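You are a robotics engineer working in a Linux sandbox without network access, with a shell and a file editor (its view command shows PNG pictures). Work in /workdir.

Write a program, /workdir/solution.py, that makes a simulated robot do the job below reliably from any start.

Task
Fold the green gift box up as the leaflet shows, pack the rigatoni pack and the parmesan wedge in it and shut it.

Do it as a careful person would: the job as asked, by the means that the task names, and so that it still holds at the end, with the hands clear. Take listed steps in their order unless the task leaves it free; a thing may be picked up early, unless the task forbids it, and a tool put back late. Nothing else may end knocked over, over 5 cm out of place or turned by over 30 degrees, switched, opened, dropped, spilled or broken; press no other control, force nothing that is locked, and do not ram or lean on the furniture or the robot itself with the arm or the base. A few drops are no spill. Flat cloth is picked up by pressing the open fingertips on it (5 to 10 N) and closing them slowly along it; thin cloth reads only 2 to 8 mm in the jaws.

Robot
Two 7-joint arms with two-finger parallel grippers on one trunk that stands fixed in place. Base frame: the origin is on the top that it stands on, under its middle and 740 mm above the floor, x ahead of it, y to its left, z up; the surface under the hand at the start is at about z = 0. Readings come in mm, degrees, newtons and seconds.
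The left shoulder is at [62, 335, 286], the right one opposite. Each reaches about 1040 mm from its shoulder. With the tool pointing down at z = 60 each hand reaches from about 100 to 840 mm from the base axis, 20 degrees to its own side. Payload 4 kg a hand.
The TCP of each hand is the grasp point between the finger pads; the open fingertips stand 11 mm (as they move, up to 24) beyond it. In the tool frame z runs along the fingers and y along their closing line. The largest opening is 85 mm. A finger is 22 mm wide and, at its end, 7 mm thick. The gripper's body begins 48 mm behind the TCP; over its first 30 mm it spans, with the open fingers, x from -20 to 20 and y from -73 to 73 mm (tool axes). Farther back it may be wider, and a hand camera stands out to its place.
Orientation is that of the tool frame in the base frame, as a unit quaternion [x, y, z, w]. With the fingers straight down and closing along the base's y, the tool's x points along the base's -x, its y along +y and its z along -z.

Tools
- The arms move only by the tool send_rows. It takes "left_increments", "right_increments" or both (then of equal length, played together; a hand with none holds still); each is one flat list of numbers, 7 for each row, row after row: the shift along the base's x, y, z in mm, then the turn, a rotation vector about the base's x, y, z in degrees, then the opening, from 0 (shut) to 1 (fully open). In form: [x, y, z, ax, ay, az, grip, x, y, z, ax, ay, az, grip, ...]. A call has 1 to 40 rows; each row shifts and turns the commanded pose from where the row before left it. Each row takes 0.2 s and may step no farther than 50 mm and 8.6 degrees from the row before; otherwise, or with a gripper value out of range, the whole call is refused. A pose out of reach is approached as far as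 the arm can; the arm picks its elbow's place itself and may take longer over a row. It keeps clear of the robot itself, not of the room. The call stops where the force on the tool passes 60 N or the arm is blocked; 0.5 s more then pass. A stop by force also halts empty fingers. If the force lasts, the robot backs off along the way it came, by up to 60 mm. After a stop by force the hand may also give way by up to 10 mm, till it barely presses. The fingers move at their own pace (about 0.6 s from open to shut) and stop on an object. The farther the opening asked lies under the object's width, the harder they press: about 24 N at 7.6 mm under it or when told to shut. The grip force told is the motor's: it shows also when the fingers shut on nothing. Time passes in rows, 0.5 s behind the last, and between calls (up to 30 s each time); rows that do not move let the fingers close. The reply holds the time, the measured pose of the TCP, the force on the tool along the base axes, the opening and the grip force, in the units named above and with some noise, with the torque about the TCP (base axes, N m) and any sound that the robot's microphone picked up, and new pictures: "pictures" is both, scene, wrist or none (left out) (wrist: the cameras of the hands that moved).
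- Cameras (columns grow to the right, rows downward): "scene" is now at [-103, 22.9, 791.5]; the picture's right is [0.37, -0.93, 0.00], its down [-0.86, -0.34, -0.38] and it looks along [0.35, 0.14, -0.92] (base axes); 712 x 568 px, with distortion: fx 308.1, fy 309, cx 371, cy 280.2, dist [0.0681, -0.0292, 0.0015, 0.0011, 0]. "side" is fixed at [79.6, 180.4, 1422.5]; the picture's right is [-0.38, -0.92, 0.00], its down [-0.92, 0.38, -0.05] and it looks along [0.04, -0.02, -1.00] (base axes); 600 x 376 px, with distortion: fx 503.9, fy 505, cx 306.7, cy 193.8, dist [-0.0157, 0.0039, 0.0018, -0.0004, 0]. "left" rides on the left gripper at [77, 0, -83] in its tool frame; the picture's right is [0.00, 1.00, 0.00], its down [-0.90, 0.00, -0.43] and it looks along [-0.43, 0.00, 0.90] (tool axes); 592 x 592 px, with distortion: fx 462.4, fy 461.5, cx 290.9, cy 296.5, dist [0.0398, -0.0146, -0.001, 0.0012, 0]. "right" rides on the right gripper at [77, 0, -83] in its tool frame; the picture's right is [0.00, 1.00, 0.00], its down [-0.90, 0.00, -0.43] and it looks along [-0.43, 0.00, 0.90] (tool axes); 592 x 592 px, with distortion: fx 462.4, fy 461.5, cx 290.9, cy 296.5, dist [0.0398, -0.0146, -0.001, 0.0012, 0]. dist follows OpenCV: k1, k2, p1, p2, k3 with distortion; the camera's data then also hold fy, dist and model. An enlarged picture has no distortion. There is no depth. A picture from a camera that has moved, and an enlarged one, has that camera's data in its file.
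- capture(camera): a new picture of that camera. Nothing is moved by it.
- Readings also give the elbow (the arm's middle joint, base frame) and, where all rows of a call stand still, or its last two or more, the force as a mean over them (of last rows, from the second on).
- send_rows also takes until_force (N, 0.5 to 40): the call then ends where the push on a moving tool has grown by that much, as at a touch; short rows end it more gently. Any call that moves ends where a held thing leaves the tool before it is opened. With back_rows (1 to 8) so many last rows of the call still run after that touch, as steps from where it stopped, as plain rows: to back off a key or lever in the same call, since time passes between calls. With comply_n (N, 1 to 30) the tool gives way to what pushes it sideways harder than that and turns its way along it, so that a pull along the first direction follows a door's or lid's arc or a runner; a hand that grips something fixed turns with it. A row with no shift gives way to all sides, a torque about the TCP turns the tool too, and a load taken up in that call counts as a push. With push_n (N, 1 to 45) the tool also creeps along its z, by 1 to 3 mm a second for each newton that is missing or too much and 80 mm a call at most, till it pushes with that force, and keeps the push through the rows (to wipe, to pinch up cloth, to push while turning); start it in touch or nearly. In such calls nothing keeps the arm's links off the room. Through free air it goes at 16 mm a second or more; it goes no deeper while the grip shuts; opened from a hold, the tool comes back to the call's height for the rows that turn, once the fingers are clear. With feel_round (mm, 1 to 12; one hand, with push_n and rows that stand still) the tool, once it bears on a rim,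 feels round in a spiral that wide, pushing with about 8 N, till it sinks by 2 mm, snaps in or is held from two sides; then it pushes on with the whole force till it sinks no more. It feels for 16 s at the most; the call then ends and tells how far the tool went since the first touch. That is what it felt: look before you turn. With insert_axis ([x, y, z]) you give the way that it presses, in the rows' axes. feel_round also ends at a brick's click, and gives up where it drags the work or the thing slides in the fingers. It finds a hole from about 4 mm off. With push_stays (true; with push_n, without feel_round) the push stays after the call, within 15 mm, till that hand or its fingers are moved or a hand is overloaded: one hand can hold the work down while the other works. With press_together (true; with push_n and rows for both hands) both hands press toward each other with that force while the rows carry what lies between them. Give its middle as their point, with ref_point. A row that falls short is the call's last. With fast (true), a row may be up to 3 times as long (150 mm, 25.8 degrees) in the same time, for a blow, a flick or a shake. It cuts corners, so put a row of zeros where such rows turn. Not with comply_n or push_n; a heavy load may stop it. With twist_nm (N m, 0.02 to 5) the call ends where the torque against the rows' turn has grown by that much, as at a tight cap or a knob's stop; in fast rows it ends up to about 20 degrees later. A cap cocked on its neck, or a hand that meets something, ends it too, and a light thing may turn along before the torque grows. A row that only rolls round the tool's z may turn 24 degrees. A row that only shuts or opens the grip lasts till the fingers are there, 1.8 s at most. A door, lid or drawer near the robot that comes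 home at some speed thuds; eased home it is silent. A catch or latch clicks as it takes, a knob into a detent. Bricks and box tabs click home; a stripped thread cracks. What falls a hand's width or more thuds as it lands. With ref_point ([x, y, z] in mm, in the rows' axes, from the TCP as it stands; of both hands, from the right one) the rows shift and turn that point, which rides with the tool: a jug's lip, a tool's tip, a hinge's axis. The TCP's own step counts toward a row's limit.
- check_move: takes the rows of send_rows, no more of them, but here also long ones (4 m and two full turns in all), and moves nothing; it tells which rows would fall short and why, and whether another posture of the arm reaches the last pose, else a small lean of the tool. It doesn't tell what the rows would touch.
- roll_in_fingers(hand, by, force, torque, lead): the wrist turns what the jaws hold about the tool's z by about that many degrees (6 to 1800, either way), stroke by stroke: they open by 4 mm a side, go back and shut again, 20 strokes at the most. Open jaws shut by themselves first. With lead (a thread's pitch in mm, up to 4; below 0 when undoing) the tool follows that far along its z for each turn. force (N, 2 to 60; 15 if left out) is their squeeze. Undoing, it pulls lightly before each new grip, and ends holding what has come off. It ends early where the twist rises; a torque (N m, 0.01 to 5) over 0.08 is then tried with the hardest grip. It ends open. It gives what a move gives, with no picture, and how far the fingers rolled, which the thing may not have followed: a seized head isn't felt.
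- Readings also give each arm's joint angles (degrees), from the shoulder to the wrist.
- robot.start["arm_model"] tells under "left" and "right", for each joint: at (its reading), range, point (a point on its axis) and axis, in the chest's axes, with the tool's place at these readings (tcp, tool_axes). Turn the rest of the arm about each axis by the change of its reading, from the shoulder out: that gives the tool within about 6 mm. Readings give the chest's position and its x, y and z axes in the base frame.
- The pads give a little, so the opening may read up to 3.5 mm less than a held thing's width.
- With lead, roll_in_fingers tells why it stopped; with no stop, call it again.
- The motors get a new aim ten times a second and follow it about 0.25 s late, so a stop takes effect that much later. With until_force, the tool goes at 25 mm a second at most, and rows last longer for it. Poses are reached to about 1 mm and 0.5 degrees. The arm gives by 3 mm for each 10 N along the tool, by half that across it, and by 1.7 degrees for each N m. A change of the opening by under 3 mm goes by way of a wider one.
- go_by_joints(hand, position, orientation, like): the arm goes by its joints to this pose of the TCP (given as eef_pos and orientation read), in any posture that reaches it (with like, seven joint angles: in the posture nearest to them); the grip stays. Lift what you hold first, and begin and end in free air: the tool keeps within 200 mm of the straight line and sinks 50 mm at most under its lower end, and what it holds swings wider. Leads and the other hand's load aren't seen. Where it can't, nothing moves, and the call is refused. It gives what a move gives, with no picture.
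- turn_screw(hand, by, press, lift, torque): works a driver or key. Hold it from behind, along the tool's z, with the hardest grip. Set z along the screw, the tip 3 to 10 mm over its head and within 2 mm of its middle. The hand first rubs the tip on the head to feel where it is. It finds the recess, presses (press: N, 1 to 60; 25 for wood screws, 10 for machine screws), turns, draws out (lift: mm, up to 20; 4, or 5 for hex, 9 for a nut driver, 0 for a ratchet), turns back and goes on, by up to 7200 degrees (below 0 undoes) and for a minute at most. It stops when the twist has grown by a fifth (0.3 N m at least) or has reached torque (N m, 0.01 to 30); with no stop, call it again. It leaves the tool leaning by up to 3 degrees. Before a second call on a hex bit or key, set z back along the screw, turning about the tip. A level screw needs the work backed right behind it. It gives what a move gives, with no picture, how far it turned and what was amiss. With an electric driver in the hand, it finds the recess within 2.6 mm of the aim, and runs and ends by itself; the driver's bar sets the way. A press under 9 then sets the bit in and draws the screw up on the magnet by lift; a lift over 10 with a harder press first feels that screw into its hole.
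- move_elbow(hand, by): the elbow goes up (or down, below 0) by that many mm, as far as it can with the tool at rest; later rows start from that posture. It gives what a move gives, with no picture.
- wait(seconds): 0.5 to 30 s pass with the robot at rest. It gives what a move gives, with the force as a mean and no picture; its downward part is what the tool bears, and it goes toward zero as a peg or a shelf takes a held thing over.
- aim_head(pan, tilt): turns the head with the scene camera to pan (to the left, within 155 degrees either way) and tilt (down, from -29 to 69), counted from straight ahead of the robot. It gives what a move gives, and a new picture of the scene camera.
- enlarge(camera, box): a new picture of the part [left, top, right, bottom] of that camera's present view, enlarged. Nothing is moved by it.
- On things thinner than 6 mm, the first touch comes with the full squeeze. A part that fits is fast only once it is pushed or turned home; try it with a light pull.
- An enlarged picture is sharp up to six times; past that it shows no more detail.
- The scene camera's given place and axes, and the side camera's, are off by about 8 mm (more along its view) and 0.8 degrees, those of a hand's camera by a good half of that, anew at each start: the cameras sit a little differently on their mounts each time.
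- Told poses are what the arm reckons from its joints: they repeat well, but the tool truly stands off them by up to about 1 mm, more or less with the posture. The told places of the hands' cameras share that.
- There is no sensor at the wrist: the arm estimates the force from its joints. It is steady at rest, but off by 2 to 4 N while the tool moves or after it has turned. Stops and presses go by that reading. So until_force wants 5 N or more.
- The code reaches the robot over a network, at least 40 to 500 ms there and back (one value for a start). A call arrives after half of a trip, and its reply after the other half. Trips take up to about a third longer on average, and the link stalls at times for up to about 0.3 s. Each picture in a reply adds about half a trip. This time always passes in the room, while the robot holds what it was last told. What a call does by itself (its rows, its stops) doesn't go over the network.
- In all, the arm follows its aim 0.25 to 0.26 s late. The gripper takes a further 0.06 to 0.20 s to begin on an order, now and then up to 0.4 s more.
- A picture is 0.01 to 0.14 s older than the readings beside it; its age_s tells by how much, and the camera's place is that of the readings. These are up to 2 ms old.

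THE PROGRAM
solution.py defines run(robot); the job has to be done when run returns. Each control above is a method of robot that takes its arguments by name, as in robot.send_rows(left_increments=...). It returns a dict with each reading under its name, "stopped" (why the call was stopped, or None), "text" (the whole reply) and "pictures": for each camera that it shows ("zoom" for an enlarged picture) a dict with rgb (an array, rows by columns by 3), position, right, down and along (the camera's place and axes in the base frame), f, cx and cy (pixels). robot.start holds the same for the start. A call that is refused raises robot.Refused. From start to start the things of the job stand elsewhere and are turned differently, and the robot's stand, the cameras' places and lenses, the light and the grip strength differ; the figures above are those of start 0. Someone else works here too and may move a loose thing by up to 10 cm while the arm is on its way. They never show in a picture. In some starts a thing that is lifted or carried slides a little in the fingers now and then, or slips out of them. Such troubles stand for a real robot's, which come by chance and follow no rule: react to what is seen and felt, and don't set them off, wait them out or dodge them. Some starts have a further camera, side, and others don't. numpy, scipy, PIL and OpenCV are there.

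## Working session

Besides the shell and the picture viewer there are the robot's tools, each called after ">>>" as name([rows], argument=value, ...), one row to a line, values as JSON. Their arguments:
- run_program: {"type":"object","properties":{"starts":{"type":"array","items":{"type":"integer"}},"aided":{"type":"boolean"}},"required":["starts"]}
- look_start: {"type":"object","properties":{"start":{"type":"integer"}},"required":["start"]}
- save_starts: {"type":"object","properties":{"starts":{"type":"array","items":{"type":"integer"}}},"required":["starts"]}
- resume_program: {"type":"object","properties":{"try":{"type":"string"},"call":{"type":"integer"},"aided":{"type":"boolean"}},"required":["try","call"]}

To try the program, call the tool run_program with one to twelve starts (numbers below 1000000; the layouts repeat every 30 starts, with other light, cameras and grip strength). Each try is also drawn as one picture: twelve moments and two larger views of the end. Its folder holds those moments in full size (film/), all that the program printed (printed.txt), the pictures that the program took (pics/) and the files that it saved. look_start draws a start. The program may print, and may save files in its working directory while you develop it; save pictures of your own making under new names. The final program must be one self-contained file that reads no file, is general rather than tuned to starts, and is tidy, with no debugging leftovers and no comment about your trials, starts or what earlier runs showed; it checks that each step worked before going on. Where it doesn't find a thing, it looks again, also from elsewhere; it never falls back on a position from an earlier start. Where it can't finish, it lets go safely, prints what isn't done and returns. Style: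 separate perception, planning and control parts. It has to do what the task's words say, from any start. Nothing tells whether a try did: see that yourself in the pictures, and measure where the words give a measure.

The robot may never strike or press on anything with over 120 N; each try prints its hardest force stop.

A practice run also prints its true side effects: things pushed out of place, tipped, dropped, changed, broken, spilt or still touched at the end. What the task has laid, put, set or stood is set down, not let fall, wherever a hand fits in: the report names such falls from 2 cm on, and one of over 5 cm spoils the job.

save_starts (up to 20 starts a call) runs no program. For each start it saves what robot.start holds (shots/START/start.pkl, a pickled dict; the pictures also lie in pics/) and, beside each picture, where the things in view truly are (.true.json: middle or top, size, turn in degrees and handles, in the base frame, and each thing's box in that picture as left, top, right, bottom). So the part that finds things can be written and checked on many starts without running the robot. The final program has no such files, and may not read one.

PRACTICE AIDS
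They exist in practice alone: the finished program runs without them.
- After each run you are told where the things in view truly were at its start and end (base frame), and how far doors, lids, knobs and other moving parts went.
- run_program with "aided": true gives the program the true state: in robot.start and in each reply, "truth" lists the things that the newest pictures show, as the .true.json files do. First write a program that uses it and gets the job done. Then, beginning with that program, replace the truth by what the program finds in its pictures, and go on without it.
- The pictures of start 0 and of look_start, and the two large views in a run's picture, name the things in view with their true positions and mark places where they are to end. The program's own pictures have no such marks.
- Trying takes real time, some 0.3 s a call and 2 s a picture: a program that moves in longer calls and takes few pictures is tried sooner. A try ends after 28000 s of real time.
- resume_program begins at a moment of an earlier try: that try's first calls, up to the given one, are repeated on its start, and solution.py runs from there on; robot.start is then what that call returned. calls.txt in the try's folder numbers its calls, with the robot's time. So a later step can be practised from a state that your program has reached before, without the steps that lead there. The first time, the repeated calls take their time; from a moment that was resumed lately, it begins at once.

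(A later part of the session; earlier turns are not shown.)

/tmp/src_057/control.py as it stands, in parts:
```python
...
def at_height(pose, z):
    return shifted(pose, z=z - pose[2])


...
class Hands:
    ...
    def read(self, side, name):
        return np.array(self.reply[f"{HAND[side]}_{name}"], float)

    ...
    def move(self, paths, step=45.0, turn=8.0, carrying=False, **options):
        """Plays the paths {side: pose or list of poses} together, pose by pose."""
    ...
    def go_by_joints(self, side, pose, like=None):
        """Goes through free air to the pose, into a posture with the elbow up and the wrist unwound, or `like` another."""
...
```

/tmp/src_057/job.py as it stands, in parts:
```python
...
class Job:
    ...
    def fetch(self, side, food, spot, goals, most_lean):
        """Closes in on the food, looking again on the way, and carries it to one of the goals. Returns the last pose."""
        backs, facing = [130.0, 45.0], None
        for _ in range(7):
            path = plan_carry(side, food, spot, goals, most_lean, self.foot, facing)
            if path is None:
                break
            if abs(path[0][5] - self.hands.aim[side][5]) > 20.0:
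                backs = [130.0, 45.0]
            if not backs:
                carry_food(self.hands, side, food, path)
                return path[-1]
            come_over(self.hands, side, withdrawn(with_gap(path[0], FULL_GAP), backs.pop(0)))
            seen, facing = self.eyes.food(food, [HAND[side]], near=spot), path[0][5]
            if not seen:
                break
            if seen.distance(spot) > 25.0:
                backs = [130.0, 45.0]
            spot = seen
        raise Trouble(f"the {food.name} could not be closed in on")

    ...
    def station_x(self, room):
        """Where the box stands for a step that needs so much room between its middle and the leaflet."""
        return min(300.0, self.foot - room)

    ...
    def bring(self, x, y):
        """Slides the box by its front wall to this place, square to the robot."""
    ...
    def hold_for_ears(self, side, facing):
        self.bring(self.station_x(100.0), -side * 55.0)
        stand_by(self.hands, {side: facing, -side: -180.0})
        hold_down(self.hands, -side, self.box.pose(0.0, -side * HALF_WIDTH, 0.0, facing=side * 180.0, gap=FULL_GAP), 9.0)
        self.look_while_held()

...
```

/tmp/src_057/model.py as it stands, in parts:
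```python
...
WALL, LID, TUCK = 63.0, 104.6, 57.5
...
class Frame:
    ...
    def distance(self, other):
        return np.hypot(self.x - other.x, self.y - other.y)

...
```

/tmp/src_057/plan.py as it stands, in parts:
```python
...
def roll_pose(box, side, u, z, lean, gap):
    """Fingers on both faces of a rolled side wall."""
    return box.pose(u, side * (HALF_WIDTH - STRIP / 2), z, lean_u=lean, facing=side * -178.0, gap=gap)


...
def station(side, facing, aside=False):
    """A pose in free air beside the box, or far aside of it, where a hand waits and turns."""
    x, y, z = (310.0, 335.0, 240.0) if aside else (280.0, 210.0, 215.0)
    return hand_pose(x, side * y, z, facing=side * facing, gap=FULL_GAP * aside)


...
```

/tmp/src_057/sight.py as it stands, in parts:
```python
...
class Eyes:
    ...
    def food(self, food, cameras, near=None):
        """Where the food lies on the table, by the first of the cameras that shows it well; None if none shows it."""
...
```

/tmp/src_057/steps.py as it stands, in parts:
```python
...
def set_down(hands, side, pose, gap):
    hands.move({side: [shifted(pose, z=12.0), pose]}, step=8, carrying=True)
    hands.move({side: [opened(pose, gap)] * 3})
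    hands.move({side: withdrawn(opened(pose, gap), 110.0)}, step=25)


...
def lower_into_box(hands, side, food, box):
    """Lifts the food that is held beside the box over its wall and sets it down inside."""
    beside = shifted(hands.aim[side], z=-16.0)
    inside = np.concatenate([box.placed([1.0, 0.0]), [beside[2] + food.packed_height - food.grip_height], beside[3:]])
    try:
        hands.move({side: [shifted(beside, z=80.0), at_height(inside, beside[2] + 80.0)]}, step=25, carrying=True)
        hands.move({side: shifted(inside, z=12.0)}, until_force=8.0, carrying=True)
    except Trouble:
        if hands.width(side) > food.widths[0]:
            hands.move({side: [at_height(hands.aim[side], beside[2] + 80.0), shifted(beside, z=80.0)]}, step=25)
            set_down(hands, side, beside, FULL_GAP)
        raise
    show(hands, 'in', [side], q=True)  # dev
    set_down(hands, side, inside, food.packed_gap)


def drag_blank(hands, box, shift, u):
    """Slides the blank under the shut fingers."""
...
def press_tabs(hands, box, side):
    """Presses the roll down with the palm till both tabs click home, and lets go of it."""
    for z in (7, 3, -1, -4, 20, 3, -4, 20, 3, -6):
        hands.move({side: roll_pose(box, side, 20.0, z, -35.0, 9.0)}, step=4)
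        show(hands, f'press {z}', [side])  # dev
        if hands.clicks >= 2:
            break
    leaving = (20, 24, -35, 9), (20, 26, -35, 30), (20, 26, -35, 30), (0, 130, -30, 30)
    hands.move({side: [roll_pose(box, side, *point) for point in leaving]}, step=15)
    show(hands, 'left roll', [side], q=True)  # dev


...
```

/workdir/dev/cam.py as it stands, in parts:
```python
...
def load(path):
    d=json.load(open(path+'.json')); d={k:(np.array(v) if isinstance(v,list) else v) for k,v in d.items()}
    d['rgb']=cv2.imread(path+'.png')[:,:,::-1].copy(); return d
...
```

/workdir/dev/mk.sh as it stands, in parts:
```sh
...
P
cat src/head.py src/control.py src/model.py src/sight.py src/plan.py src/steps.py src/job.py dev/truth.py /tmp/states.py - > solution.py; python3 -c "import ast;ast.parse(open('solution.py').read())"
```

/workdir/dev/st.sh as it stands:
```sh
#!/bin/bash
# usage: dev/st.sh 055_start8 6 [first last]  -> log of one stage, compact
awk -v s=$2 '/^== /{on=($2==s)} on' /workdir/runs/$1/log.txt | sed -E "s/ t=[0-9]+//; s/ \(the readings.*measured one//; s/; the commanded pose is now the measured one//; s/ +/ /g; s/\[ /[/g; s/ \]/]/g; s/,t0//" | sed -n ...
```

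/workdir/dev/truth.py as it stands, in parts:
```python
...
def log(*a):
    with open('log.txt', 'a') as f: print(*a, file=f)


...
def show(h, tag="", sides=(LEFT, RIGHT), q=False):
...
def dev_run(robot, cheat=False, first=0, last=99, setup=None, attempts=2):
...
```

View /workdir/runs/057_start2/film.png

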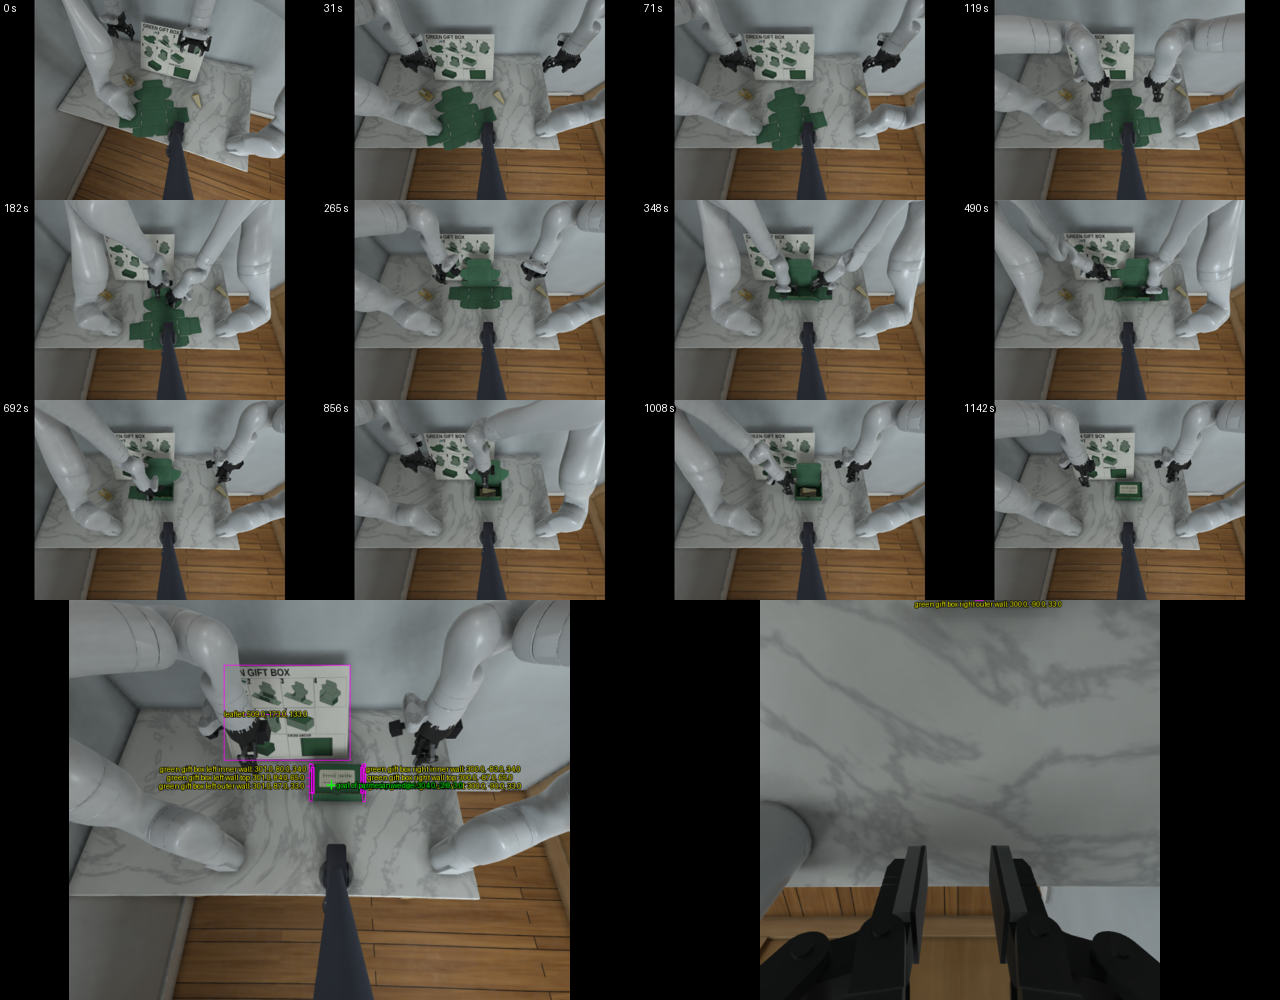

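```bash
cd /workdir; cat > dev/leaf.py <<'E'
import sys,glob,pickle,re
for r in sorted(glob.glob(f'/workdir/runs/{sys.argv[1]}*')):
    last=None; o=[]
    calls={int(m[1]):int(m[2]) for m in re.finditer(r'(?:LOOK|LID) (\d+) call (\d+)',open(r+'/log.txt').read())}
    for f in sorted(glob.glob(r+'/look*.pkl')):
        d=pickle.load(open(f,'rb')); t={x['name']:x for x in d['truth'] or []}.get('leaflet'); i=int(f[-6:-4])
        if t:
            c=(*t['centre'][:2],t['yaw'])
            if last and max(abs(a-b) for a,b in zip(c,last[0]))>1: o.append(f'{last[0]}@{calls.get(last[1])}->{c}@{calls.get(i)}')
            last=(c,i)
    if o: print(r[-11:],*o)
E
python3 dev/leaf.py 057; python3 dev/leaf.py 056; dev/st.sh 057_start8 2 | cut -c1-200 | head -16; dev/st.sh 057_start11 10 | cut -c1-260 | head -8;  grep -h '^==' runs/057_start8/log.txt runs/057_start2/log.txt | awk '{printf "%s:%s ", $2, $NF}'
```

```text
/057_start1 (506.0, 148.0, -88.0)@48->(514.0, 146.0, -88.0)@306
057_start10 (473.0, 143.0, -88.0)@148->(488.0, 139.0, -88.0)@212
057_start11 (504.0, 92.0, -98.0)@99->(514.0, 111.0, -97.0)@222
/057_start2 (501.0, 176.0, -90.0)@163->(509.0, 173.0, -89.0)@319
/057_start3 (502.0, 109.0, -87.0)@30->(510.0, 106.0, -87.0)@306
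/057_start5 (503.0, -150.0, -83.0)@45->(515.0, -143.0, -83.0)@319
/057_start6 (512.0, 99.0, -87.0)@76->(514.0, 98.0, -88.0)@319
/057_start8 (466.0, 205.0, -88.0)@181->(477.0, 203.0, -87.0)@209
/056_start0 (501.0, 77.0, -87.0)@93->(511.0, 74.0, -88.0)@302
056_start20 (472.0, 250.0, -89.0)@223->(480.0, 247.0, -88.0)@251
056_start24 (469.0, 175.0, -85.0)@312->(472.0, 174.0, -86.0)@329
/056_start9 (508.0, 30.0, -93.0)@112->(517.0, 33.0, -91.0)@317
== 2 take the parmesan wedge out of the blank's way call 12
 FOOD parmesan wedge ('right', 'scene', 'left') [163.1 -99.8 201.4] (array([-23.7, -4.3]), -2)
 FOOD parmesan wedge ['right'] [155.9 -106.5 202.4] (array([-14.4, -1.]), -1)
 FOOD parmesan wedge ['right'] [170. -123.1 209.5] (array([-15.9, -16.6]), -10)
 ! 21 send_rows stopped in row 2 (right hand): the force on the tool changed by as much as was asked; the commanded pose now lies on the row's line, as far along as t
TROUBLE stopped in row 2 (right hand): the force on the tool changed by as much as was asked; the commanded pose now lies on the row's line, as far along as the tool got |l e=[0. 0. 0.] F=[-
 LOOK 1 call 28 true 37.4 162.6 -11.6 err 7.7 11.3 -0.0 share 0.75
 FOOD parmesan wedge ('right', 'scene', 'left') [221.3 -184.4 244.5] (array([-10. , 5.4]), 1)
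 FOOD parmesan wedge ['right'] [217.6 -178.9 243.5] (array([-13.3, -0.3]), -1)
 FOOD parmesan wedge ['right'] [218. -178.2 243.6] (array([-14.2, -0.2]), 0)
grip parmesan wedge |r e=[0.2 -0.4 1.8] F=[-1 0 0] w=37.6 q=[44 32 -4 138 15 20 1] ey=-178 | 37.4,162.3,-11.4 
carried |r e=[-0.8 -0.5 1.6] F=[0 1 0] w=37.6 q=[-2 29 3 138 -2 24 6] ey=-344 | 37.4,162.6,-11.6 
 FOOD parmesan wedge ('right', 'scene', 'left') [277.5 -347.3 180.] (array([-14.5, -1.7]), 0)
== 10 stand the walls upright call 212
TROUBLE it found no way there; nothing moved |l e=[0.1 0.2 -0.1] F=[2 -1 2] w=0.0 q=[125 18 117 125 162 -64 -1] ey=213 |r e=[0.3 -0. 0.] F=[0 2 0] w=85.3 q=[32 -2 3 125 0 57 151] ey=-341 | 2
 LOOK 15 call 222 true 282.0 -54.9 0.0 err 0.5 -0.5 -0.0 share 0.98
 LOOK 16 call 230 true 280.2 54.9 0.4 err 0.9 0.1 -0.2 share 0.92 L -23/-22
 RIM front 90.0 0.87
hold |l e=[-0.9 0.5 11.8] F=[-2 2 35] w=85.7 q=[38 34 -3 136 12 9 128] ey=188 | 280.2,54.9,0.2 F90
 LOOK 17 call 236 true 280.2 54.9 0.2 err 0.9 0.2 -0.0 share 0.81
pulled |r e=[-7.7 -1. 7.6] F=[-17 -4 18] w=3.1 | 281.9,54.6,0.8 F93 rEf90
0:1 1:9 2:12 3:45 4:88 5:107 6:110 7:151 8:173 9:209 10:245 11:259 12:295 13:338 14:367 15:387 16:402 17:417 0:1 1:9 2:11 3:27 4:69 5:71 6:73 7:114 8:136 9:163 10:207 11:230 12:259 13:295 14:326 15:346 16:361 17:376 
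```

```bash
cd /workdir; for s in 27 4 6 5 18 7; do dev/st.sh 057_start$s 13 | grep -E "^(grip|carried|in| WIDE)" | sed -E 's/ \|l e=.*w=[0-9.]+//; s/\|.*//' | paste -sd' '; done; grep -h "^over\|^left roll" runs/057_start{5,18,8,1}/log.txt | grep '|l' | sed -E 's/ t=.*w=/ /; s/\|.*//; s/ +/ /g'
```

```text
grip rigatoni pack q=[-2 30 3 139 -10 10 14] ey=341  carried q=[55 30 33 137 -45 22 -73] ey=158  in q=[81 39 40 114 -38 41 -107] ey=65   WIDE 305 left elbow 385 wrist 210
grip rigatoni pack q=[-1 30 4 139 -12 11 16] ey=339  carried q=[56 31 34 138 -46 23 -72] ey=153  in q=[82 40 41 114 -40 41 -105] ey=63   WIDE 321 left elbow 390 wrist 213
grip rigatoni pack q=[1 30 7 140 -18 11 22] ey=332  carried q=[60 32 39 138 -50 25 -68] ey=140  in q=[84 41 45 114 -43 43 -103] ey=52   WIDE 325 left elbow 398 wrist 210
grip rigatoni pack q=[-1 30 4 140 -7 15 10] ey=338  carried q=[40 28 20 139 -48 18 -67] ey=206  in q=[71 35 28 118 -38 32 -105] ey=102   WIDE 305 left elbow 364 wrist 211
grip rigatoni pack q=[2 35 8 138 -6 28 10] ey=328  carried q=[44 35 -4 124 26 38 20] ey=167  in q=[56 45 -9 94 17 60 16] ey=86 
grip rigatoni pack q=[0 30 6 140 -9 15 13] ey=335  carried q=[42 28 22 140 -51 19 -64] ey=201  in q=[72 35 29 118 -39 32 -104] ey=101   WIDE 326 left elbow 371 wrist 213
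over 45.6 q=[ 3 43 -45 125 -12 8 154] ey=322 
left roll 30.4 q=[ 96 26 22 119 37 35 72] ey=147 
over 46.1 q=[ 2 44 -46 125 -8 8 150] ey=325 
left roll 30.1 q=[ 93 25 19 119 39 35 70] ey=148 
over 46.0 q=[ 3 44 -45 125 -8 8 150] ey=321 
left roll 30.4 q=[ 92 25 16 118 40 37 68] ey=149 
over 46.8 q=[ 4 43 -44 124 -12 9 154] ey=320 
left roll 30.4 q=[ 96 26 23 118 36 34 74] ey=145 
```

```bash
cd /workdir; for s in 5 18 27 8 1 2 3 4 11; do for st in 11 12; do echo -n "$s/$st: "; dev/st.sh 057_start$s $st | grep -E "^(pinch|astride|hooked|press|left roll)|click" | sed -E 's/ \|[lr] e=\[[^]]*\] F=\[[-0-9]+ [-0-9]+ ([-0-9]+)\] w=([0-9.]+)( q=.* ey=[-0-9]+)? \| [-0-9.,t]+/ F\1 w\2/; s/.*heard.*/CLICK/; s/ [lr][EOI][fb]?-?[0-9]+//g; s/ [LT]-?[0-9]+//g; s/(astride|hooked|left roll) F[-0-9]+ w[0-9.]+/\1/' | paste -sd';'; done; done
```

```text
5/11: pinch F3 w12.5 rS50;astride rS54;hooked rS57;CLICK;press 7 F17 w9.7 B88 rS81;left roll
5/12: pinch F6 w14.0 lS45;astride lS55;hooked lS58;CLICK;press 7 F19 w9.7 lS81;left roll 
18/11: pinch F5 w12.5 rS50;astride rS55;hooked rS57;CLICK;press 7 F16 w9.6 B88 rS80;left roll
18/12: pinch F4 w12.8 lS50;astride lS54;hooked lS57;CLICK;press 7 F19 w9.9 lS81;left roll
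27/11: pinch F0 w12.5 rS52;astride rS54;hooked rS58;CLICK;press 7 F18 w9.5 B88 rS81;left roll
27/12: pinch F3 w12.9 lS49;astride lS54;hooked lS57;press 7 F28 w9.9 lS60;press 3 F34 w9.9 lS69;press -1 F42 w10.3 lS80;CLICK;press -4 F47 w10.3 lS82;left roll
8/11: pinch F-1 w14.4 rS46;astride rS53;hooked rS56;press 7 F19 w10.3 rS69;CLICK;press 3 F27 w10.0 B86 rS86;left roll 
8/12: pinch F0 w15.1 lS44;pinch F-8 w12.8 lS50;astride lS52;hooked lS56;press 7 F17 w10.3 lS69;press 3 F30 w10.3;press -1 F34 w10.3 ;press -4 F37 w10.8 ;press 20 F-4 w10.0 lS63;press 3 F27 w10.3 lS69;CLICK;press -4 F40 w10.0 lS93;left roll rS84
1/11: pinch F5 w12.4 rS52;astride rS55;hooked rS58;CLICK;press 7 F18 w9.6 B88 rS82;left roll 
1/12: pinch F2 w12.4 lS50;astride lS54;hooked lS58;CLICK;press 7 F16 w9.6 lS80;left roll
2/11: pinch F1 w13.3 rS49;astride rS54;hooked rS57;press 7 F23 w10.9 rS66;press 3 F32 w10.9 rS70;CLICK;press -1 F40 w10.9 rS87;left roll 
2/12: pinch F2 w13.9 lS46;astride lS54;hooked lS56;press 7 F22 w10.4 lS69;press 3 F27 w10.4 ;CLICK;press -1 F37 w10.4 lS89;left roll
3/11: pinch F2 w14.9 rS45;pinch F-7 w13.7 rS48;astride rS52;hooked rS57;press 7 F20 w10.3 B87 rS69;press 3 F28 w10.3 ;CLICK;press -1 F36 w10.1 rS90;left roll 
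3/12: pinch F8 w18.0 lS35;pinch F-5 w13.9 lS47;astride lS50;hooked lS56;press 7 F16 w10.3 lS79;CLICK;press 3 F30 w10.1 lS86;left roll 
4/11: pinch F3 w12.2 rS52;astride rS55;hooked rS58;press 7 F16 w9.5 B88 rS74;CLICK;press 3 F25 w9.1 rS81;left roll
4/12: pinch F5 w12.2 lS51;astride lS55;hooked;press 7 F19 w10.6 lS66;press 3 F24 w11.0 lS72;CLICK;press -1 F39 w11.0 lS85;left roll
11/11: pinch F3 w11.9 rS53;astride rS56;hooked rS58;press 7 F22 w9.5 rS61;press 3 F27 w9.5 B85 rS79;CLICK;press -1 F36 w9.5 rS82;left roll
11/12: pinch F1 w11.9 lS52;astride lS56;hooked lS58;CLICK;press 7 F19 w9.9 lS81;left roll
```

```bash
cd /workdir; python3 - <<'E'
def sub(f,a,b,n=1):
    s=open(f).read(); assert s.count(a)==n,(f,a,s.count(a)); open(f,'w').write(s.replace(a,b))
sub('src/job.py','self.bring(self.station_x(100.0), -side * 55.0)','self.bring(max(270.0, self.station_x(116.0)), -side * 55.0)')
sub('src/job.py','''            if seen.distance(spot) > 25.0:
                backs = [130.0, 45.0]
''','''            if seen.distance(spot) > (25.0 if backs else 5.0):
                backs = [130.0, 45.0]
''')
sub('src/job.py','''        backs, facing = [130.0, 45.0], None
        for _ in range(7):''','''        backs, facing = [130.0, 45.0], None
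        for _ in range(9):''')
sub('src/steps.py','''    set_down(hands, side, inside, food.packed_gap)
''','''    set_down(hands, side, inside, food.packed_gap)
    hands.move({side: at_height(hands.aim[side], 200.0)})
    hands.go_by_joints(side, station(side, 0.0))
''')
sub('src/steps.py','''    for z in (7, 3, -1, -4, 20, 3, -4, 20, 3, -6):
        hands.move({side: roll_pose(box, side, 20.0, z, -35.0, 9.0)}, step=4)
        show(hands, f'press {z}', [side])  # dev
''','''    for z, gap in ((7, 9), (3, 9), (-1, 9), (-1, 4), (-4, 4), (20, 9), (20, 3), (3, 9), (-4, 9), (-4, 3), (20, 13), (3, 10), (-6, 7)):
        hands.move({side: roll_pose(box, side, 20.0, z, -35.0, gap)}, step=4)
        show(hands, f'press {z} {gap}', [side])  # dev
''')
E
dev/mk.sh <<'E'
def run(robot): dev_run(robot, attempts=4)
E
cat > dev/press.sh <<'E'
#!/bin/bash
for d in /workdir/runs/$1*; do r=$(basename $d); for st in 11 12; do echo -n "$r/$st: "; /workdir/dev/st.sh $r $st | grep -E "^(pinch|press)|click" | sed -E 's/ \|[lr] e=\[[^]]*\] F=\[[-0-9]+ [-0-9]+ ([-0-9]+)\] w=([0-9.]+)( q=.* ey=[-0-9]+)? \| [-0-9.,t]+/ F\1 w\2/; s/.*heard.*/CLICK/; s/ [lr][EOI][fb]?-?[0-9]+//g; s/ [LTB]-?[0-9]+//g; s/press //' | paste -sd';'; done; done | awk -F';' -v n=${2:-5} 'NF>n'
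E
chmod +x dev/press.sh; cat > dev/brief.sh <<'E'
#!/bin/bash
cd /workdir; dev/sum.sh $1 | grep -v LID | cut -c1-130 | paste -sd' ' | sed 's/ # /\n# /g; s/WIDE //g; s/left elbow //g; s/wrist //g'; grep -H "^ *!" runs/$1*/log.txt | grep -v "left the tool;\|heard: click, click$\|click, click stopped" | sed 's/runs.//; s/.log.txt: *!//' | cut -c1-170 | head -20; python3 dev/leaf.py $1; dev/press.sh $1
E
chmod +x dev/brief.sh
```

```text
(no output)
```

>>> run_program(starts=[42,43,45,46,47,49,52,53,55,56,58,59], aided=true)

```text
start 42: the program ran to its end; ended at 1345 s after 538 calls; force stops 2, the hardest at 65 N; side effects: none; picture: runs/058_start42/film.png
truly, at the start (base frame, mm): green gift box middle [128.0, 131.0, 2.0], turned -108.0 degrees; rigatoni pack middle [298.0, 370.0, 10.0], turned -100.0 degrees; green gift box inside top [132.0, 130.0, 3.0], turned -108.0 degrees; parmesan wedge middle [367.0, -130.0, 9.0], turned 98.0 degrees; green gift box tuck flap middle [366.0, 53.0, 2.0], turned to -0.0 degrees (shut 90.0, open 0.0); leaflet middle [505.0, 181.0, 133.0], turned -89.0 degrees; green gift box lid middle [290.0, 78.0, 2.0], turned to -0.0 degrees (shut 90.0, open 0.0); green gift box right lid wing middle [258.0, -17.0, 2.0], turned to 0.0 degrees (shut 90.0, open 0.0); green gift box left lid wing middle [321.0, 173.0, 2.0], turned to 0.0 degrees (shut 90.0, open 0.0); green gift box back wall middle [210.0, 104.0, 2.0], turned to -0.0 degrees (shut 90.0, open 0.0); green gift box right back ear middle [174.0, 1.0, 2.0], turned to 0.0 degrees (shut 90.0, open 0.0); green gift box left back ear middle [242.0, 208.0, 2.0], turned to 0.0 degrees (shut 90.0, open 0.0); green gift box right outer wall middle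 [91.0, 17.0, 2.0], turned to -0.0 degrees (shut 90.0, open 0.0); green gift box right wall top middle [80.0, -16.0, 2.0], turned to 0.0 degrees (shut 90.0, open 0.0); green gift box right inner wall middle [69.0, -49.0, 2.0], turned to 0.0 degrees (shut 90.0, open 0.0); green gift box left outer wall middle [166.0, 245.0, 2.0], turned to -0.0 degrees (shut 90.0, open 0.0)
truly, at the end (base frame, mm): green gift box middle [295.0, 0.0, 2.0], turned -90.0 degrees; rigatoni pack middle [295.0, 0.0, 13.0], turned 89.0 degrees; green gift box inside top [299.0, 0.0, 3.0], turned -90.0 degrees; parmesan wedge middle [300.0, -7.0, 31.0], turned -90.0 degrees; green gift box left wall top middle [295.0, 85.0, 65.0], turned to 80.7 degrees (shut 90.0, open 0.0); green gift box right wall top middle [295.0, -85.0, 65.0], turned to 88.5 degrees (shut 90.0, open 0.0); green gift box left outer wall middle [295.0, 88.0, 33.0], turned to 89.6 degrees (shut 90.0, open 0.0); green gift box left lid wing middle [296.0, 75.0, 39.0], turned to 94.5 degrees (shut 90.0, open 0.0); green gift box left inner wall middle [295.0, 81.0, 35.0], turned to 98.6 degrees (shut 90.0, open 0.0); green gift box left front ear middle [264.0, 85.0, 32.0], turned to 89.5 degrees (shut 90.0, open 0.0); green gift box left back ear middle [324.0, 85.0, 31.0], turned to 89.5 degrees (shut 90.0, open 0.0); green gift box right outer wall middle [295.0, -89.0, 33.0], turned to 89.6 degrees (shut 90.0, open 0.0); green gift box right lid wing middle [296.0, -75.0, 39.0], turned to 94.6 degrees (shut 90.0, open 0.0); green gift box right front ear middle [265.0, -85.0, 32.0], turned to 89.5 degrees (shut 90.0, open 0.0); green gift box right inner wall middle [295.0, -81.0, 34.0], turned to 90.9 degrees (shut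 90.0, open 0.0); green gift box right back ear middle [325.0, -85.0, 31.0], turned to 89.5 degrees (shut 90.0, open 0.0)
truly, parts that move: green gift box tuck flap turns from 90 (shut) to 0 (open) degrees: -0 at the start, -8.2 to 118.5 on the way, 88.3 at the end; green gift box lid turns from 90 (shut) to 0 (open) degrees: -0 at the start, -42.4 to 91.3 on the way, 91.3 at the end; green gift box right lid wing turns from 90 (shut) to 0 (open) degrees: 0 at the start, 0 to 158.8 on the way, 94.6 at the end; green gift box left lid wing turns from 90 (shut) to 0 (open) degrees: 0 at the start, -1.6 to 158.4 on the way, 94.5 at the end; green gift box back wall turns from 90 (shut) to 0 (open) degrees: -0 at the start, -0.1 to 148.1 on the way, 91.2 at the end; green gift box right back ear turns from 90 (shut) to 0 (open) degrees: 0 at the start, -27.8 to 147.7 on the way, 89.5 at the end; green gift box left back ear turns from 90 (shut) to 0 (open) degrees: 0 at the start, -27.8 to 145.1 on the way, 89.5 at the end; green gift box right outer wall turns from 90 (shut) to 0 (open) degrees: -0 at the start, -0.1 to 90.5 on the way, 89.6 at the end
roll the left wall: stopped in row 4 (left hand): the arm was blocked (arm near the robot's body); the commanded pose is now the measured one
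roll the left wall: stopped in row 4 (right hand): the force on the tool passed its limit at 60 N (the readings are from after the stop); the commanded pose is now the measured one
roll the left wall: stopped in row 1 (left hand): the force on the tool passed its limit at 65 N (the readings are from after the stop); the commanded pose is now the measured one
pack the parmesan wedge: stopped in row 10 (right hand): the held thing left the tool; the commanded pose is now the measured one
done 537

start 43: the program ran to its end; ended at 1247 s after 476 calls; force stops 2, the hardest at 60 N; side effects: none; picture: runs/058_start43/film.png
truly, at the start (base frame, mm): green gift box middle [123.0, 89.0, 2.0], turned -87.0 degrees; rigatoni pack middle [312.0, 318.0, 10.0], turned -93.0 degrees; green gift box inside top [127.0, 89.0, 3.0], turned -87.0 degrees; parmesan wedge middle [240.0, -366.0, 9.0], turned -131.0 degrees; leaflet middle [504.0, 54.0, 133.0], turned -88.0 degrees; green gift box right lid wing middle [297.0, -2.0, 2.0], turned to 0.0 degrees (shut 90.0, open 0.0); green gift box tuck flap middle [372.0, 102.0, 2.0], turned to -0.0 degrees (shut 90.0, open 0.0); green gift box right back ear middle [212.0, -15.0, 2.0], turned to 0.0 degrees (shut 90.0, open 0.0); green gift box lid middle [292.0, 98.0, 2.0], turned to -0.0 degrees (shut 90.0, open 0.0); green gift box left lid wing middle [287.0, 198.0, 2.0], turned to 0.0 degrees (shut 90.0, open 0.0); green gift box back wall middle [208.0, 93.0, 2.0], turned to -0.0 degrees (shut 90.0, open 0.0); green gift box right inner wall middle [132.0, -100.0, 2.0], turned to 0.0 degrees (shut 90.0, open 0.0); green gift box right wall top middle [130.0, -66.0, 2.0], turned to 0.0 degrees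 (shut 90.0, open 0.0); green gift box left back ear middle [201.0, 202.0, 2.0], turned to 0.0 degrees (shut 90.0, open 0.0); green gift box right outer wall middle [129.0, -31.0, 2.0], turned to -0.0 degrees (shut 90.0, open 0.0)
truly, at the end (base frame, mm): green gift box middle [300.0, -1.0, 2.0], turned -90.0 degrees; rigatoni pack middle [306.0, -1.0, 13.0], turned -89.0 degrees; green gift box inside top [304.0, -1.0, 3.0], turned -90.0 degrees; parmesan wedge middle [303.0, -9.0, 31.0], turned -90.0 degrees; green gift box left wall top middle [300.0, 85.0, 65.0], turned to 80.1 degrees (shut 90.0, open 0.0); green gift box right wall top middle [300.0, -86.0, 65.0], turned to 78.3 degrees (shut 90.0, open 0.0); green gift box left outer wall middle [300.0, 88.0, 33.0], turned to 89.6 degrees (shut 90.0, open 0.0); green gift box left front ear middle [270.0, 85.0, 32.0], turned to 89.5 degrees (shut 90.0, open 0.0); green gift box left inner wall middle [300.0, 81.0, 35.0], turned to 99.1 degrees (shut 90.0, open 0.0); green gift box left lid wing middle [301.0, 74.0, 39.0], turned to 94.9 degrees (shut 90.0, open 0.0); green gift box left back ear middle [330.0, 84.0, 31.0], turned to 89.5 degrees (shut 90.0, open 0.0); green gift box right outer wall middle [300.0, -89.0, 33.0], turned to 89.7 degrees (shut 90.0, open 0.0); green gift box right lid wing middle [301.0, -76.0, 39.0], turned to 93.1 degrees (shut 90.0, open 0.0); green gift box right inner wall middle [300.0, -82.0, 35.0], turned to 100.9 degrees (shut 90.0, open 0.0); green gift box right front ear middle [269.0, -86.0, 32.0], turned to 89.5 degrees (shut 90.0, open 0.0); green gift box right back ear middle [329.0, -86.0, 31.0], turned to 89.5 degrees (shut 90.0, open 0.0)
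truly, parts that move: green gift box right lid wing turns from 90 (shut) to 0 (open) degrees: 0 at the start, 0 to 156.7 on the way, 93.1 at the end; green gift box tuck flap turns from 90 (shut) to 0 (open) degrees: -0 at the start, -7.6 to 121.1 on the way, 88.3 at the end; green gift box right back ear turns from 90 (shut) to 0 (open) degrees: 0 at the start, -27.8 to 145.7 on the way, 89.5 at the end; green gift box lid turns from 90 (shut) to 0 (open) degrees: -0 at the start, -43.8 to 91.3 on the way, 91.3 at the end; green gift box left lid wing turns from 90 (shut) to 0 (open) degrees: 0 at the start, -1.3 to 159.8 on the way, 94.9 at the end; green gift box back wall turns from 90 (shut) to 0 (open) degrees: -0 at the start, -0.1 to 148.2 on the way, 91.2 at the end; green gift box right inner wall turns from 90 (shut) to 0 (open) degrees: 0 at the start, 0 to 138.6 on the way, 100.9 at the end; green gift box right wall top turns from 90 (shut) to 0 (open) degrees: 0 at the start, 0 to 80.6 on the way, 78.3 at the end
fold the front wall: stopped in row 3 (left hand): the force on the tool passed its limit at 60 N (the readings are from after the stop); the commanded pose is now the measured one
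roll the left wall: stopped in row 4 (right hand): the force on the tool passed its limit at 60 N (the readings are from after the stop); the commanded pose is now the measured one
done 475

start 45: the program ran to its end; ended at 1255 s after 468 calls; force stops 0; side effects: none; picture: runs/058_start45/film.png
truly, at the start (base frame, mm): green gift box middle [145.0, 161.0, 2.0], turned -125.0 degrees; rigatoni pack middle [391.0, 250.0, 10.0], turned -79.0 degrees; green gift box inside top [149.0, 159.0, 3.0], turned -125.0 degrees; parmesan wedge middle [159.0, -95.0, 9.0], turned 110.0 degrees; leaflet middle [511.0, -94.0, 133.0], turned -92.0 degrees; green gift box tuck flap middle [351.0, 19.0, 2.0], turned to -0.0 degrees (shut 90.0, open 0.0); green gift box left lid wing middle [342.0, 147.0, 2.0], turned to 0.0 degrees (shut 90.0, open 0.0); green gift box lid middle [285.0, 65.0, 2.0], turned to -0.0 degrees (shut 90.0, open 0.0); green gift box left back ear middle [276.0, 203.0, 2.0], turned to 0.0 degrees (shut 90.0, open 0.0); green gift box back wall middle [216.0, 113.0, 2.0], turned to -0.0 degrees (shut 90.0, open 0.0); green gift box right lid wing middle [228.0, -17.0, 2.0], turned to 0.0 degrees (shut 90.0, open 0.0); green gift box left outer wall middle [214.0, 260.0, 2.0], turned to -0.0 degrees (shut 90.0, open 0.0); green gift box left wall top middle [233.0, 289.0, 2.0], turned to 0.0 degrees (shut 90.0, open 0.0); green gift box right back ear middle [153.0, 24.0, 2.0], turned to 0.0 degrees (shut 90.0, open 0.0); green gift box left inner wall middle [253.0, 317.0, 2.0], turned to 0.0 degrees (shut 90.0, open 0.0); green gift box right outer wall middle [77.0, 63.0, 2.0], turned to -0.0 degrees (shut 90.0, open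 0.0)
truly, at the end (base frame, mm): green gift box middle [301.0, -1.0, 2.0], turned -91.0 degrees; rigatoni pack middle [302.0, -2.0, 13.0], turned -90.0 degrees; green gift box inside top [305.0, -1.0, 3.0], turned -91.0 degrees; parmesan wedge middle [304.0, 12.0, 31.0], turned 89.0 degrees; green gift box left wall top middle [302.0, 84.0, 65.0], turned to 84.8 degrees (shut 90.0, open 0.0); green gift box right wall top middle [299.0, -86.0, 65.0], turned to 78.8 degrees (shut 90.0, open 0.0); green gift box left outer wall middle [302.0, 88.0, 33.0], turned to 89.6 degrees (shut 90.0, open 0.0); green gift box left front ear middle [271.0, 85.0, 32.0], turned to 89.5 degrees (shut 90.0, open 0.0); green gift box left lid wing middle [303.0, 74.0, 39.0], turned to 95.2 degrees (shut 90.0, open 0.0); green gift box left inner wall middle [302.0, 81.0, 34.0], turned to 94.5 degrees (shut 90.0, open 0.0); green gift box left back ear middle [331.0, 84.0, 31.0], turned to 89.5 degrees (shut 90.0, open 0.0); green gift box right outer wall middle [299.0, -89.0, 33.0], turned to 89.7 degrees (shut 90.0, open 0.0); green gift box right lid wing middle [301.0, -76.0, 39.0], turned to 94.4 degrees (shut 90.0, open 0.0); green gift box right inner wall middle [300.0, -82.0, 35.0], turned to 100.4 degrees (shut 90.0, open 0.0); green gift box right front ear middle [269.0, -86.0, 32.0], turned to 89.5 degrees (shut 90.0, open 0.0); green gift box right back ear middle [329.0, -86.0, 31.0], turned to 89.5 degrees (shut 90.0, open 0.0)
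truly, parts that move: green gift box tuck flap turns from 90 (shut) to 0 (open) degrees: -0 at the start, -5.6 to 120.7 on the way, 88.3 at the end; green gift box left lid wing turns from 90 (shut) to 0 (open) degrees: 0 at the start, -1.3 to 159.9 on the way, 95.2 at the end; green gift box lid turns from 90 (shut) to 0 (open) degrees: -0 at the start, -42.7 to 91.3 on the way, 91.3 at the end; green gift box left back ear turns from 90 (shut) to 0 (open) degrees: 0 at the start, -28 to 147.2 on the way, 89.5 at the end; green gift box back wall turns from 90 (shut) to 0 (open) degrees: -0 at the start, -0.1 to 148.3 on the way, 91.2 at the end; green gift box right lid wing turns from 90 (shut) to 0 (open) degrees: 0 at the start, 0 to 159 on the way, 94.4 at the end; green gift box left outer wall turns from 90 (shut) to 0 (open) degrees: -0 at the start, -6.4 to 90.5 on the way, 89.6 at the end; green gift box left wall top turns from 90 (shut) to 0 (open) degrees: 0 at the start, -0.7 to 86 on the way, 84.8 at the end
stand the walls upright: it found no way there; nothing moved
done 467

start 46: the program ran to its end; ended at 1176 s after 456 calls; force stops 0; side effects: none; picture: runs/058_start46/film.png
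truly, at the start (base frame, mm): green gift box middle [136.0, -46.0, 2.0], turned -97.0 degrees; rigatoni pack middle [283.0, 262.0, 10.0], turned 167.0 degrees; green gift box inside top [140.0, -47.0, 3.0], turned -97.0 degrees; parmesan wedge middle [338.0, -267.0, 9.0], turned -98.0 degrees; leaflet middle [531.0, 18.0, 133.0], turned -89.0 degrees; green gift box left lid wing middle [316.0, 33.0, 2.0], turned to 0.0 degrees (shut 90.0, open 0.0); green gift box left back ear middle [232.0, 51.0, 2.0], turned to 0.0 degrees (shut 90.0, open 0.0); green gift box right lid wing middle [292.0, -166.0, 2.0], turned to 0.0 degrees (shut 90.0, open 0.0); green gift box tuck flap middle [383.0, -77.0, 2.0], turned to -0.0 degrees (shut 90.0, open 0.0); green gift box lid middle [304.0, -67.0, 2.0], turned to -0.0 degrees (shut 90.0, open 0.0); green gift box back wall middle [221.0, -57.0, 2.0], turned to -0.0 degrees (shut 90.0, open 0.0); green gift box left wall top middle [154.0, 107.0, 2.0], turned to 0.0 degrees (shut 90.0, open 0.0); green gift box left inner wall middle [158.0, 141.0, 2.0], turned to 0.0 degrees (shut 90.0, open 0.0); green gift box left outer wall middle [150.0, 73.0, 2.0], turned to -0.0 degrees (shut 90.0, open 0.0); green gift box right back ear middle [206.0, -165.0, 2.0], turned to 0.0 degrees (shut 90.0, open 0.0)
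truly, at the end (base frame, mm): green gift box middle [301.0, 1.0, 2.0], turned -90.0 degrees; rigatoni pack middle [304.0, 2.0, 13.0], turned -89.0 degrees; green gift box inside top [305.0, 1.0, 3.0], turned -90.0 degrees; parmesan wedge middle [305.0, 10.0, 31.0], turned 90.0 degrees; green gift box left wall top middle [301.0, 86.0, 65.0], turned to 79.8 degrees (shut 90.0, open 0.0); green gift box right wall top middle [301.0, -84.0, 65.0], turned to 78.6 degrees (shut 90.0, open 0.0); green gift box left outer wall middle [301.0, 90.0, 33.0], turned to 89.6 degrees (shut 90.0, open 0.0); green gift box left front ear middle [270.0, 86.0, 32.0], turned to 89.5 degrees (shut 90.0, open 0.0); green gift box left inner wall middle [301.0, 82.0, 35.0], turned to 99.5 degrees (shut 90.0, open 0.0); green gift box left lid wing middle [302.0, 76.0, 39.0], turned to 95.3 degrees (shut 90.0, open 0.0); green gift box left back ear middle [330.0, 86.0, 31.0], turned to 89.5 degrees (shut 90.0, open 0.0); green gift box right outer wall middle [301.0, -87.0, 33.0], turned to 89.7 degrees (shut 90.0, open 0.0); green gift box right front ear middle [270.0, -84.0, 32.0], turned to 89.5 degrees (shut 90.0, open 0.0); green gift box right lid wing middle [302.0, -74.0, 39.0], turned to 94.1 degrees (shut 90.0, open 0.0); green gift box right inner wall middle [301.0, -80.0, 35.0], turned to 100.7 degrees (shut 90.0, open 0.0); green gift box right back ear middle [330.0, -84.0, 31.0], turned to 89.5 degrees (shut 90.0, open 0.0)
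truly, parts that move: green gift box left lid wing turns from 90 (shut) to 0 (open) degrees: 0 at the start, -1.4 to 160.1 on the way, 95.3 at the end; green gift box left back ear turns from 90 (shut) to 0 (open) degrees: 0 at the start, -28.8 to 146.5 on the way, 89.5 at the end; green gift box right lid wing turns from 90 (shut) to 0 (open) degrees: 0 at the start, 0 to 158.7 on the way, 94.1 at the end; green gift box tuck flap turns from 90 (shut) to 0 (open) degrees: -0 at the start, -6.6 to 117.3 on the way, 88.3 at the end; green gift box lid turns from 90 (shut) to 0 (open) degrees: -0 at the start, -42.8 to 91.3 on the way, 91.3 at the end; green gift box back wall turns from 90 (shut) to 0 (open) degrees: -0 at the start, -0.1 to 148.5 on the way, 91.2 at the end; green gift box left wall top turns from 90 (shut) to 0 (open) degrees: 0 at the start, -0.8 to 80.9 on the way, 79.8 at the end; green gift box left inner wall turns from 90 (shut) to 0 (open) degrees: 0 at the start, 0 to 134 on the way, 99.5 at the end
done 455

start 47: the program ran to its end; ended at 1164 s after 456 calls; force stops 0; side effects: none; picture: runs/058_start47/film.png
truly, at the start (base frame, mm): green gift box middle [103.0, -149.0, 2.0], turned -84.0 degrees; rigatoni pack middle [183.0, 210.0, 10.0], turned -173.0 degrees; green gift box inside top [107.0, -148.0, 3.0], turned -84.0 degrees; parmesan wedge middle [286.0, -342.0, 9.0], turned -35.0 degrees; leaflet middle [507.0, 0.0, 133.0], turned -85.0 degrees; green gift box tuck flap middle [351.0, -122.0, 2.0], turned to -0.0 degrees (shut 90.0, open 0.0); green gift box left lid wing middle [261.0, -31.0, 2.0], turned to 0.0 degrees (shut 90.0, open 0.0); green gift box lid middle [272.0, -130.0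, 2.0], turned to -0.0 degrees (shut 90.0, open 0.0)
truly, at the end (base frame, mm): green gift box middle [296.0, 0.0, 2.0], turned -90.0 degrees; rigatoni pack middle [297.0, 0.0, 13.0], turned 89.0 degrees; green gift box inside top [300.0, 0.0, 3.0], turned -90.0 degrees; parmesan wedge middle [299.0, -17.0, 31.0], turned -91.0 degrees; green gift box left wall top middle [296.0, 85.0, 65.0], turned to 84.0 degrees (shut 90.0, open 0.0); green gift box right wall top middle [296.0, -86.0, 65.0], turned to 80.2 degrees (shut 90.0, open 0.0); green gift box left outer wall middle [296.0, 88.0, 33.0], turned to 89.6 degrees (shut 90.0, open 0.0); green gift box left front ear middle [265.0, 85.0, 32.0], turned to 89.5 degrees (shut 90.0, open 0.0); green gift box left lid wing middle [297.0, 74.0, 39.0], turned to 95.8 degrees (shut 90.0, open 0.0); green gift box left inner wall middle [296.0, 81.0, 34.0], turned to 95.3 degrees (shut 90.0, open 0.0); green gift box left back ear middle [325.0, 85.0, 31.0], turned to 89.5 degrees (shut 90.0, open 0.0); green gift box right outer wall middle [296.0, -89.0, 33.0], turned to 89.6 degrees (shut 90.0, open 0.0); green gift box right inner wall middle [296.0, -82.0, 35.0], turned to 99.0 degrees (shut 90.0, open 0.0); green gift box right lid wing middle [297.0, -75.0, 39.0], turned to 95.7 degrees (shut 90.0, open 0.0); green gift box right front ear middle [265.0, -86.0, 32.0], turned to 89.5 degrees (shut 90.0, open 0.0); green gift box right back ear middle [326.0, -85.0, 31.0], turned to 89.5 degrees (shut 90.0, open 0.0)
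truly, parts that move: green gift box tuck flap turns from 90 (shut) to 0 (open) degrees: -0 at the start, -7.2 to 123.5 on the way, 88.3 at the end; green gift box left lid wing turns from 90 (shut) to 0 (open) degrees: 0 at the start, 0 to 160.8 on the way, 95.8 at the end; green gift box lid turns from 90 (shut) to 0 (open) degrees: -0 at the start, -41.2 to 91.3 on the way, 91.3 at the end; green gift box left inner wall turns from 90 (shut) to 0 (open) degrees: 0 at the start, -0.1 to 139.5 on the way, 95.3 at the end; green gift box left back ear turns from 90 (shut) to 0 (open) degrees: 0 at the start, -27.8 to 149.1 on the way, 89.5 at the end; green gift box left wall top turns from 90 (shut) to 0 (open) degrees: 0 at the start, 0 to 84.3 on the way, 84 at the end; green gift box left outer wall turns from 90 (shut) to 0 (open) degrees: -0 at the start, -0.1 to 90.5 on the way, 89.6 at the end; green gift box back wall turns from 90 (shut) to 0 (open) degrees: -0 at the start, -0.1 to 148.2 on the way, 91.2 at the end
done 455

start 49: the program ran to its end; ended at 1191 s after 415 calls; force stops 0; side effects: none; picture: runs/058_start49/film.png
truly, at the start (base frame, mm): green gift box middle [141.0, 154.0, 2.0], turned -115.0 degrees; rigatoni pack middle [230.0, 464.0, 10.0], turned 98.0 degrees; green gift box inside top [144.0, 152.0, 3.0], turned -115.0 degrees; parmesan wedge middle [148.0, -103.0, 9.0], turned -172.0 degrees; green gift box tuck flap middle [367.0, 50.0, 2.0], turned to -0.0 degrees (shut 90.0, open 0.0); green gift box lid middle [295.0, 83.0, 2.0], turned to -0.0 degrees (shut 90.0, open 0.0); leaflet middle [530.0, 205.0, 133.0], turned -89.0 degrees; green gift box right lid wing middle [253.0, -8.0,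 2.0], turned to 0.0 degrees (shut 90.0, open 0.0); green gift box left lid wing middle [337.0, 174.0, 2.0], turned to 0.0 degrees (shut 90.0, open 0.0); green gift box back wall middle [218.0, 118.0, 2.0], turned to -0.0 degrees (shut 90.0, open 0.0); green gift box right back ear middle [172.0, 20.0, 2.0], turned to 0.0 degrees (shut 90.0, open 0.0); green gift box left back ear middle [262.0, 218.0, 2.0], turned to 0.0 degrees (shut 90.0, open 0.0); green gift box right outer wall middle [91.0, 45.0, 2.0], turned to -0.0 degrees (shut 90.0, open 0.0); green gift box right wall top middle [76.0, 13.0, 2.0], turned to 0.0 degrees (shut 90.0, open 0.0); green gift box left inner wall middle [220.0, 326.0, 2.0], turned to 0.0 degrees (shut 90.0, open 0.0); green gift box left outer wall middle [191.0, 263.0, 2.0], turned to -0.0 degrees (shut 90.0, open 0.0)
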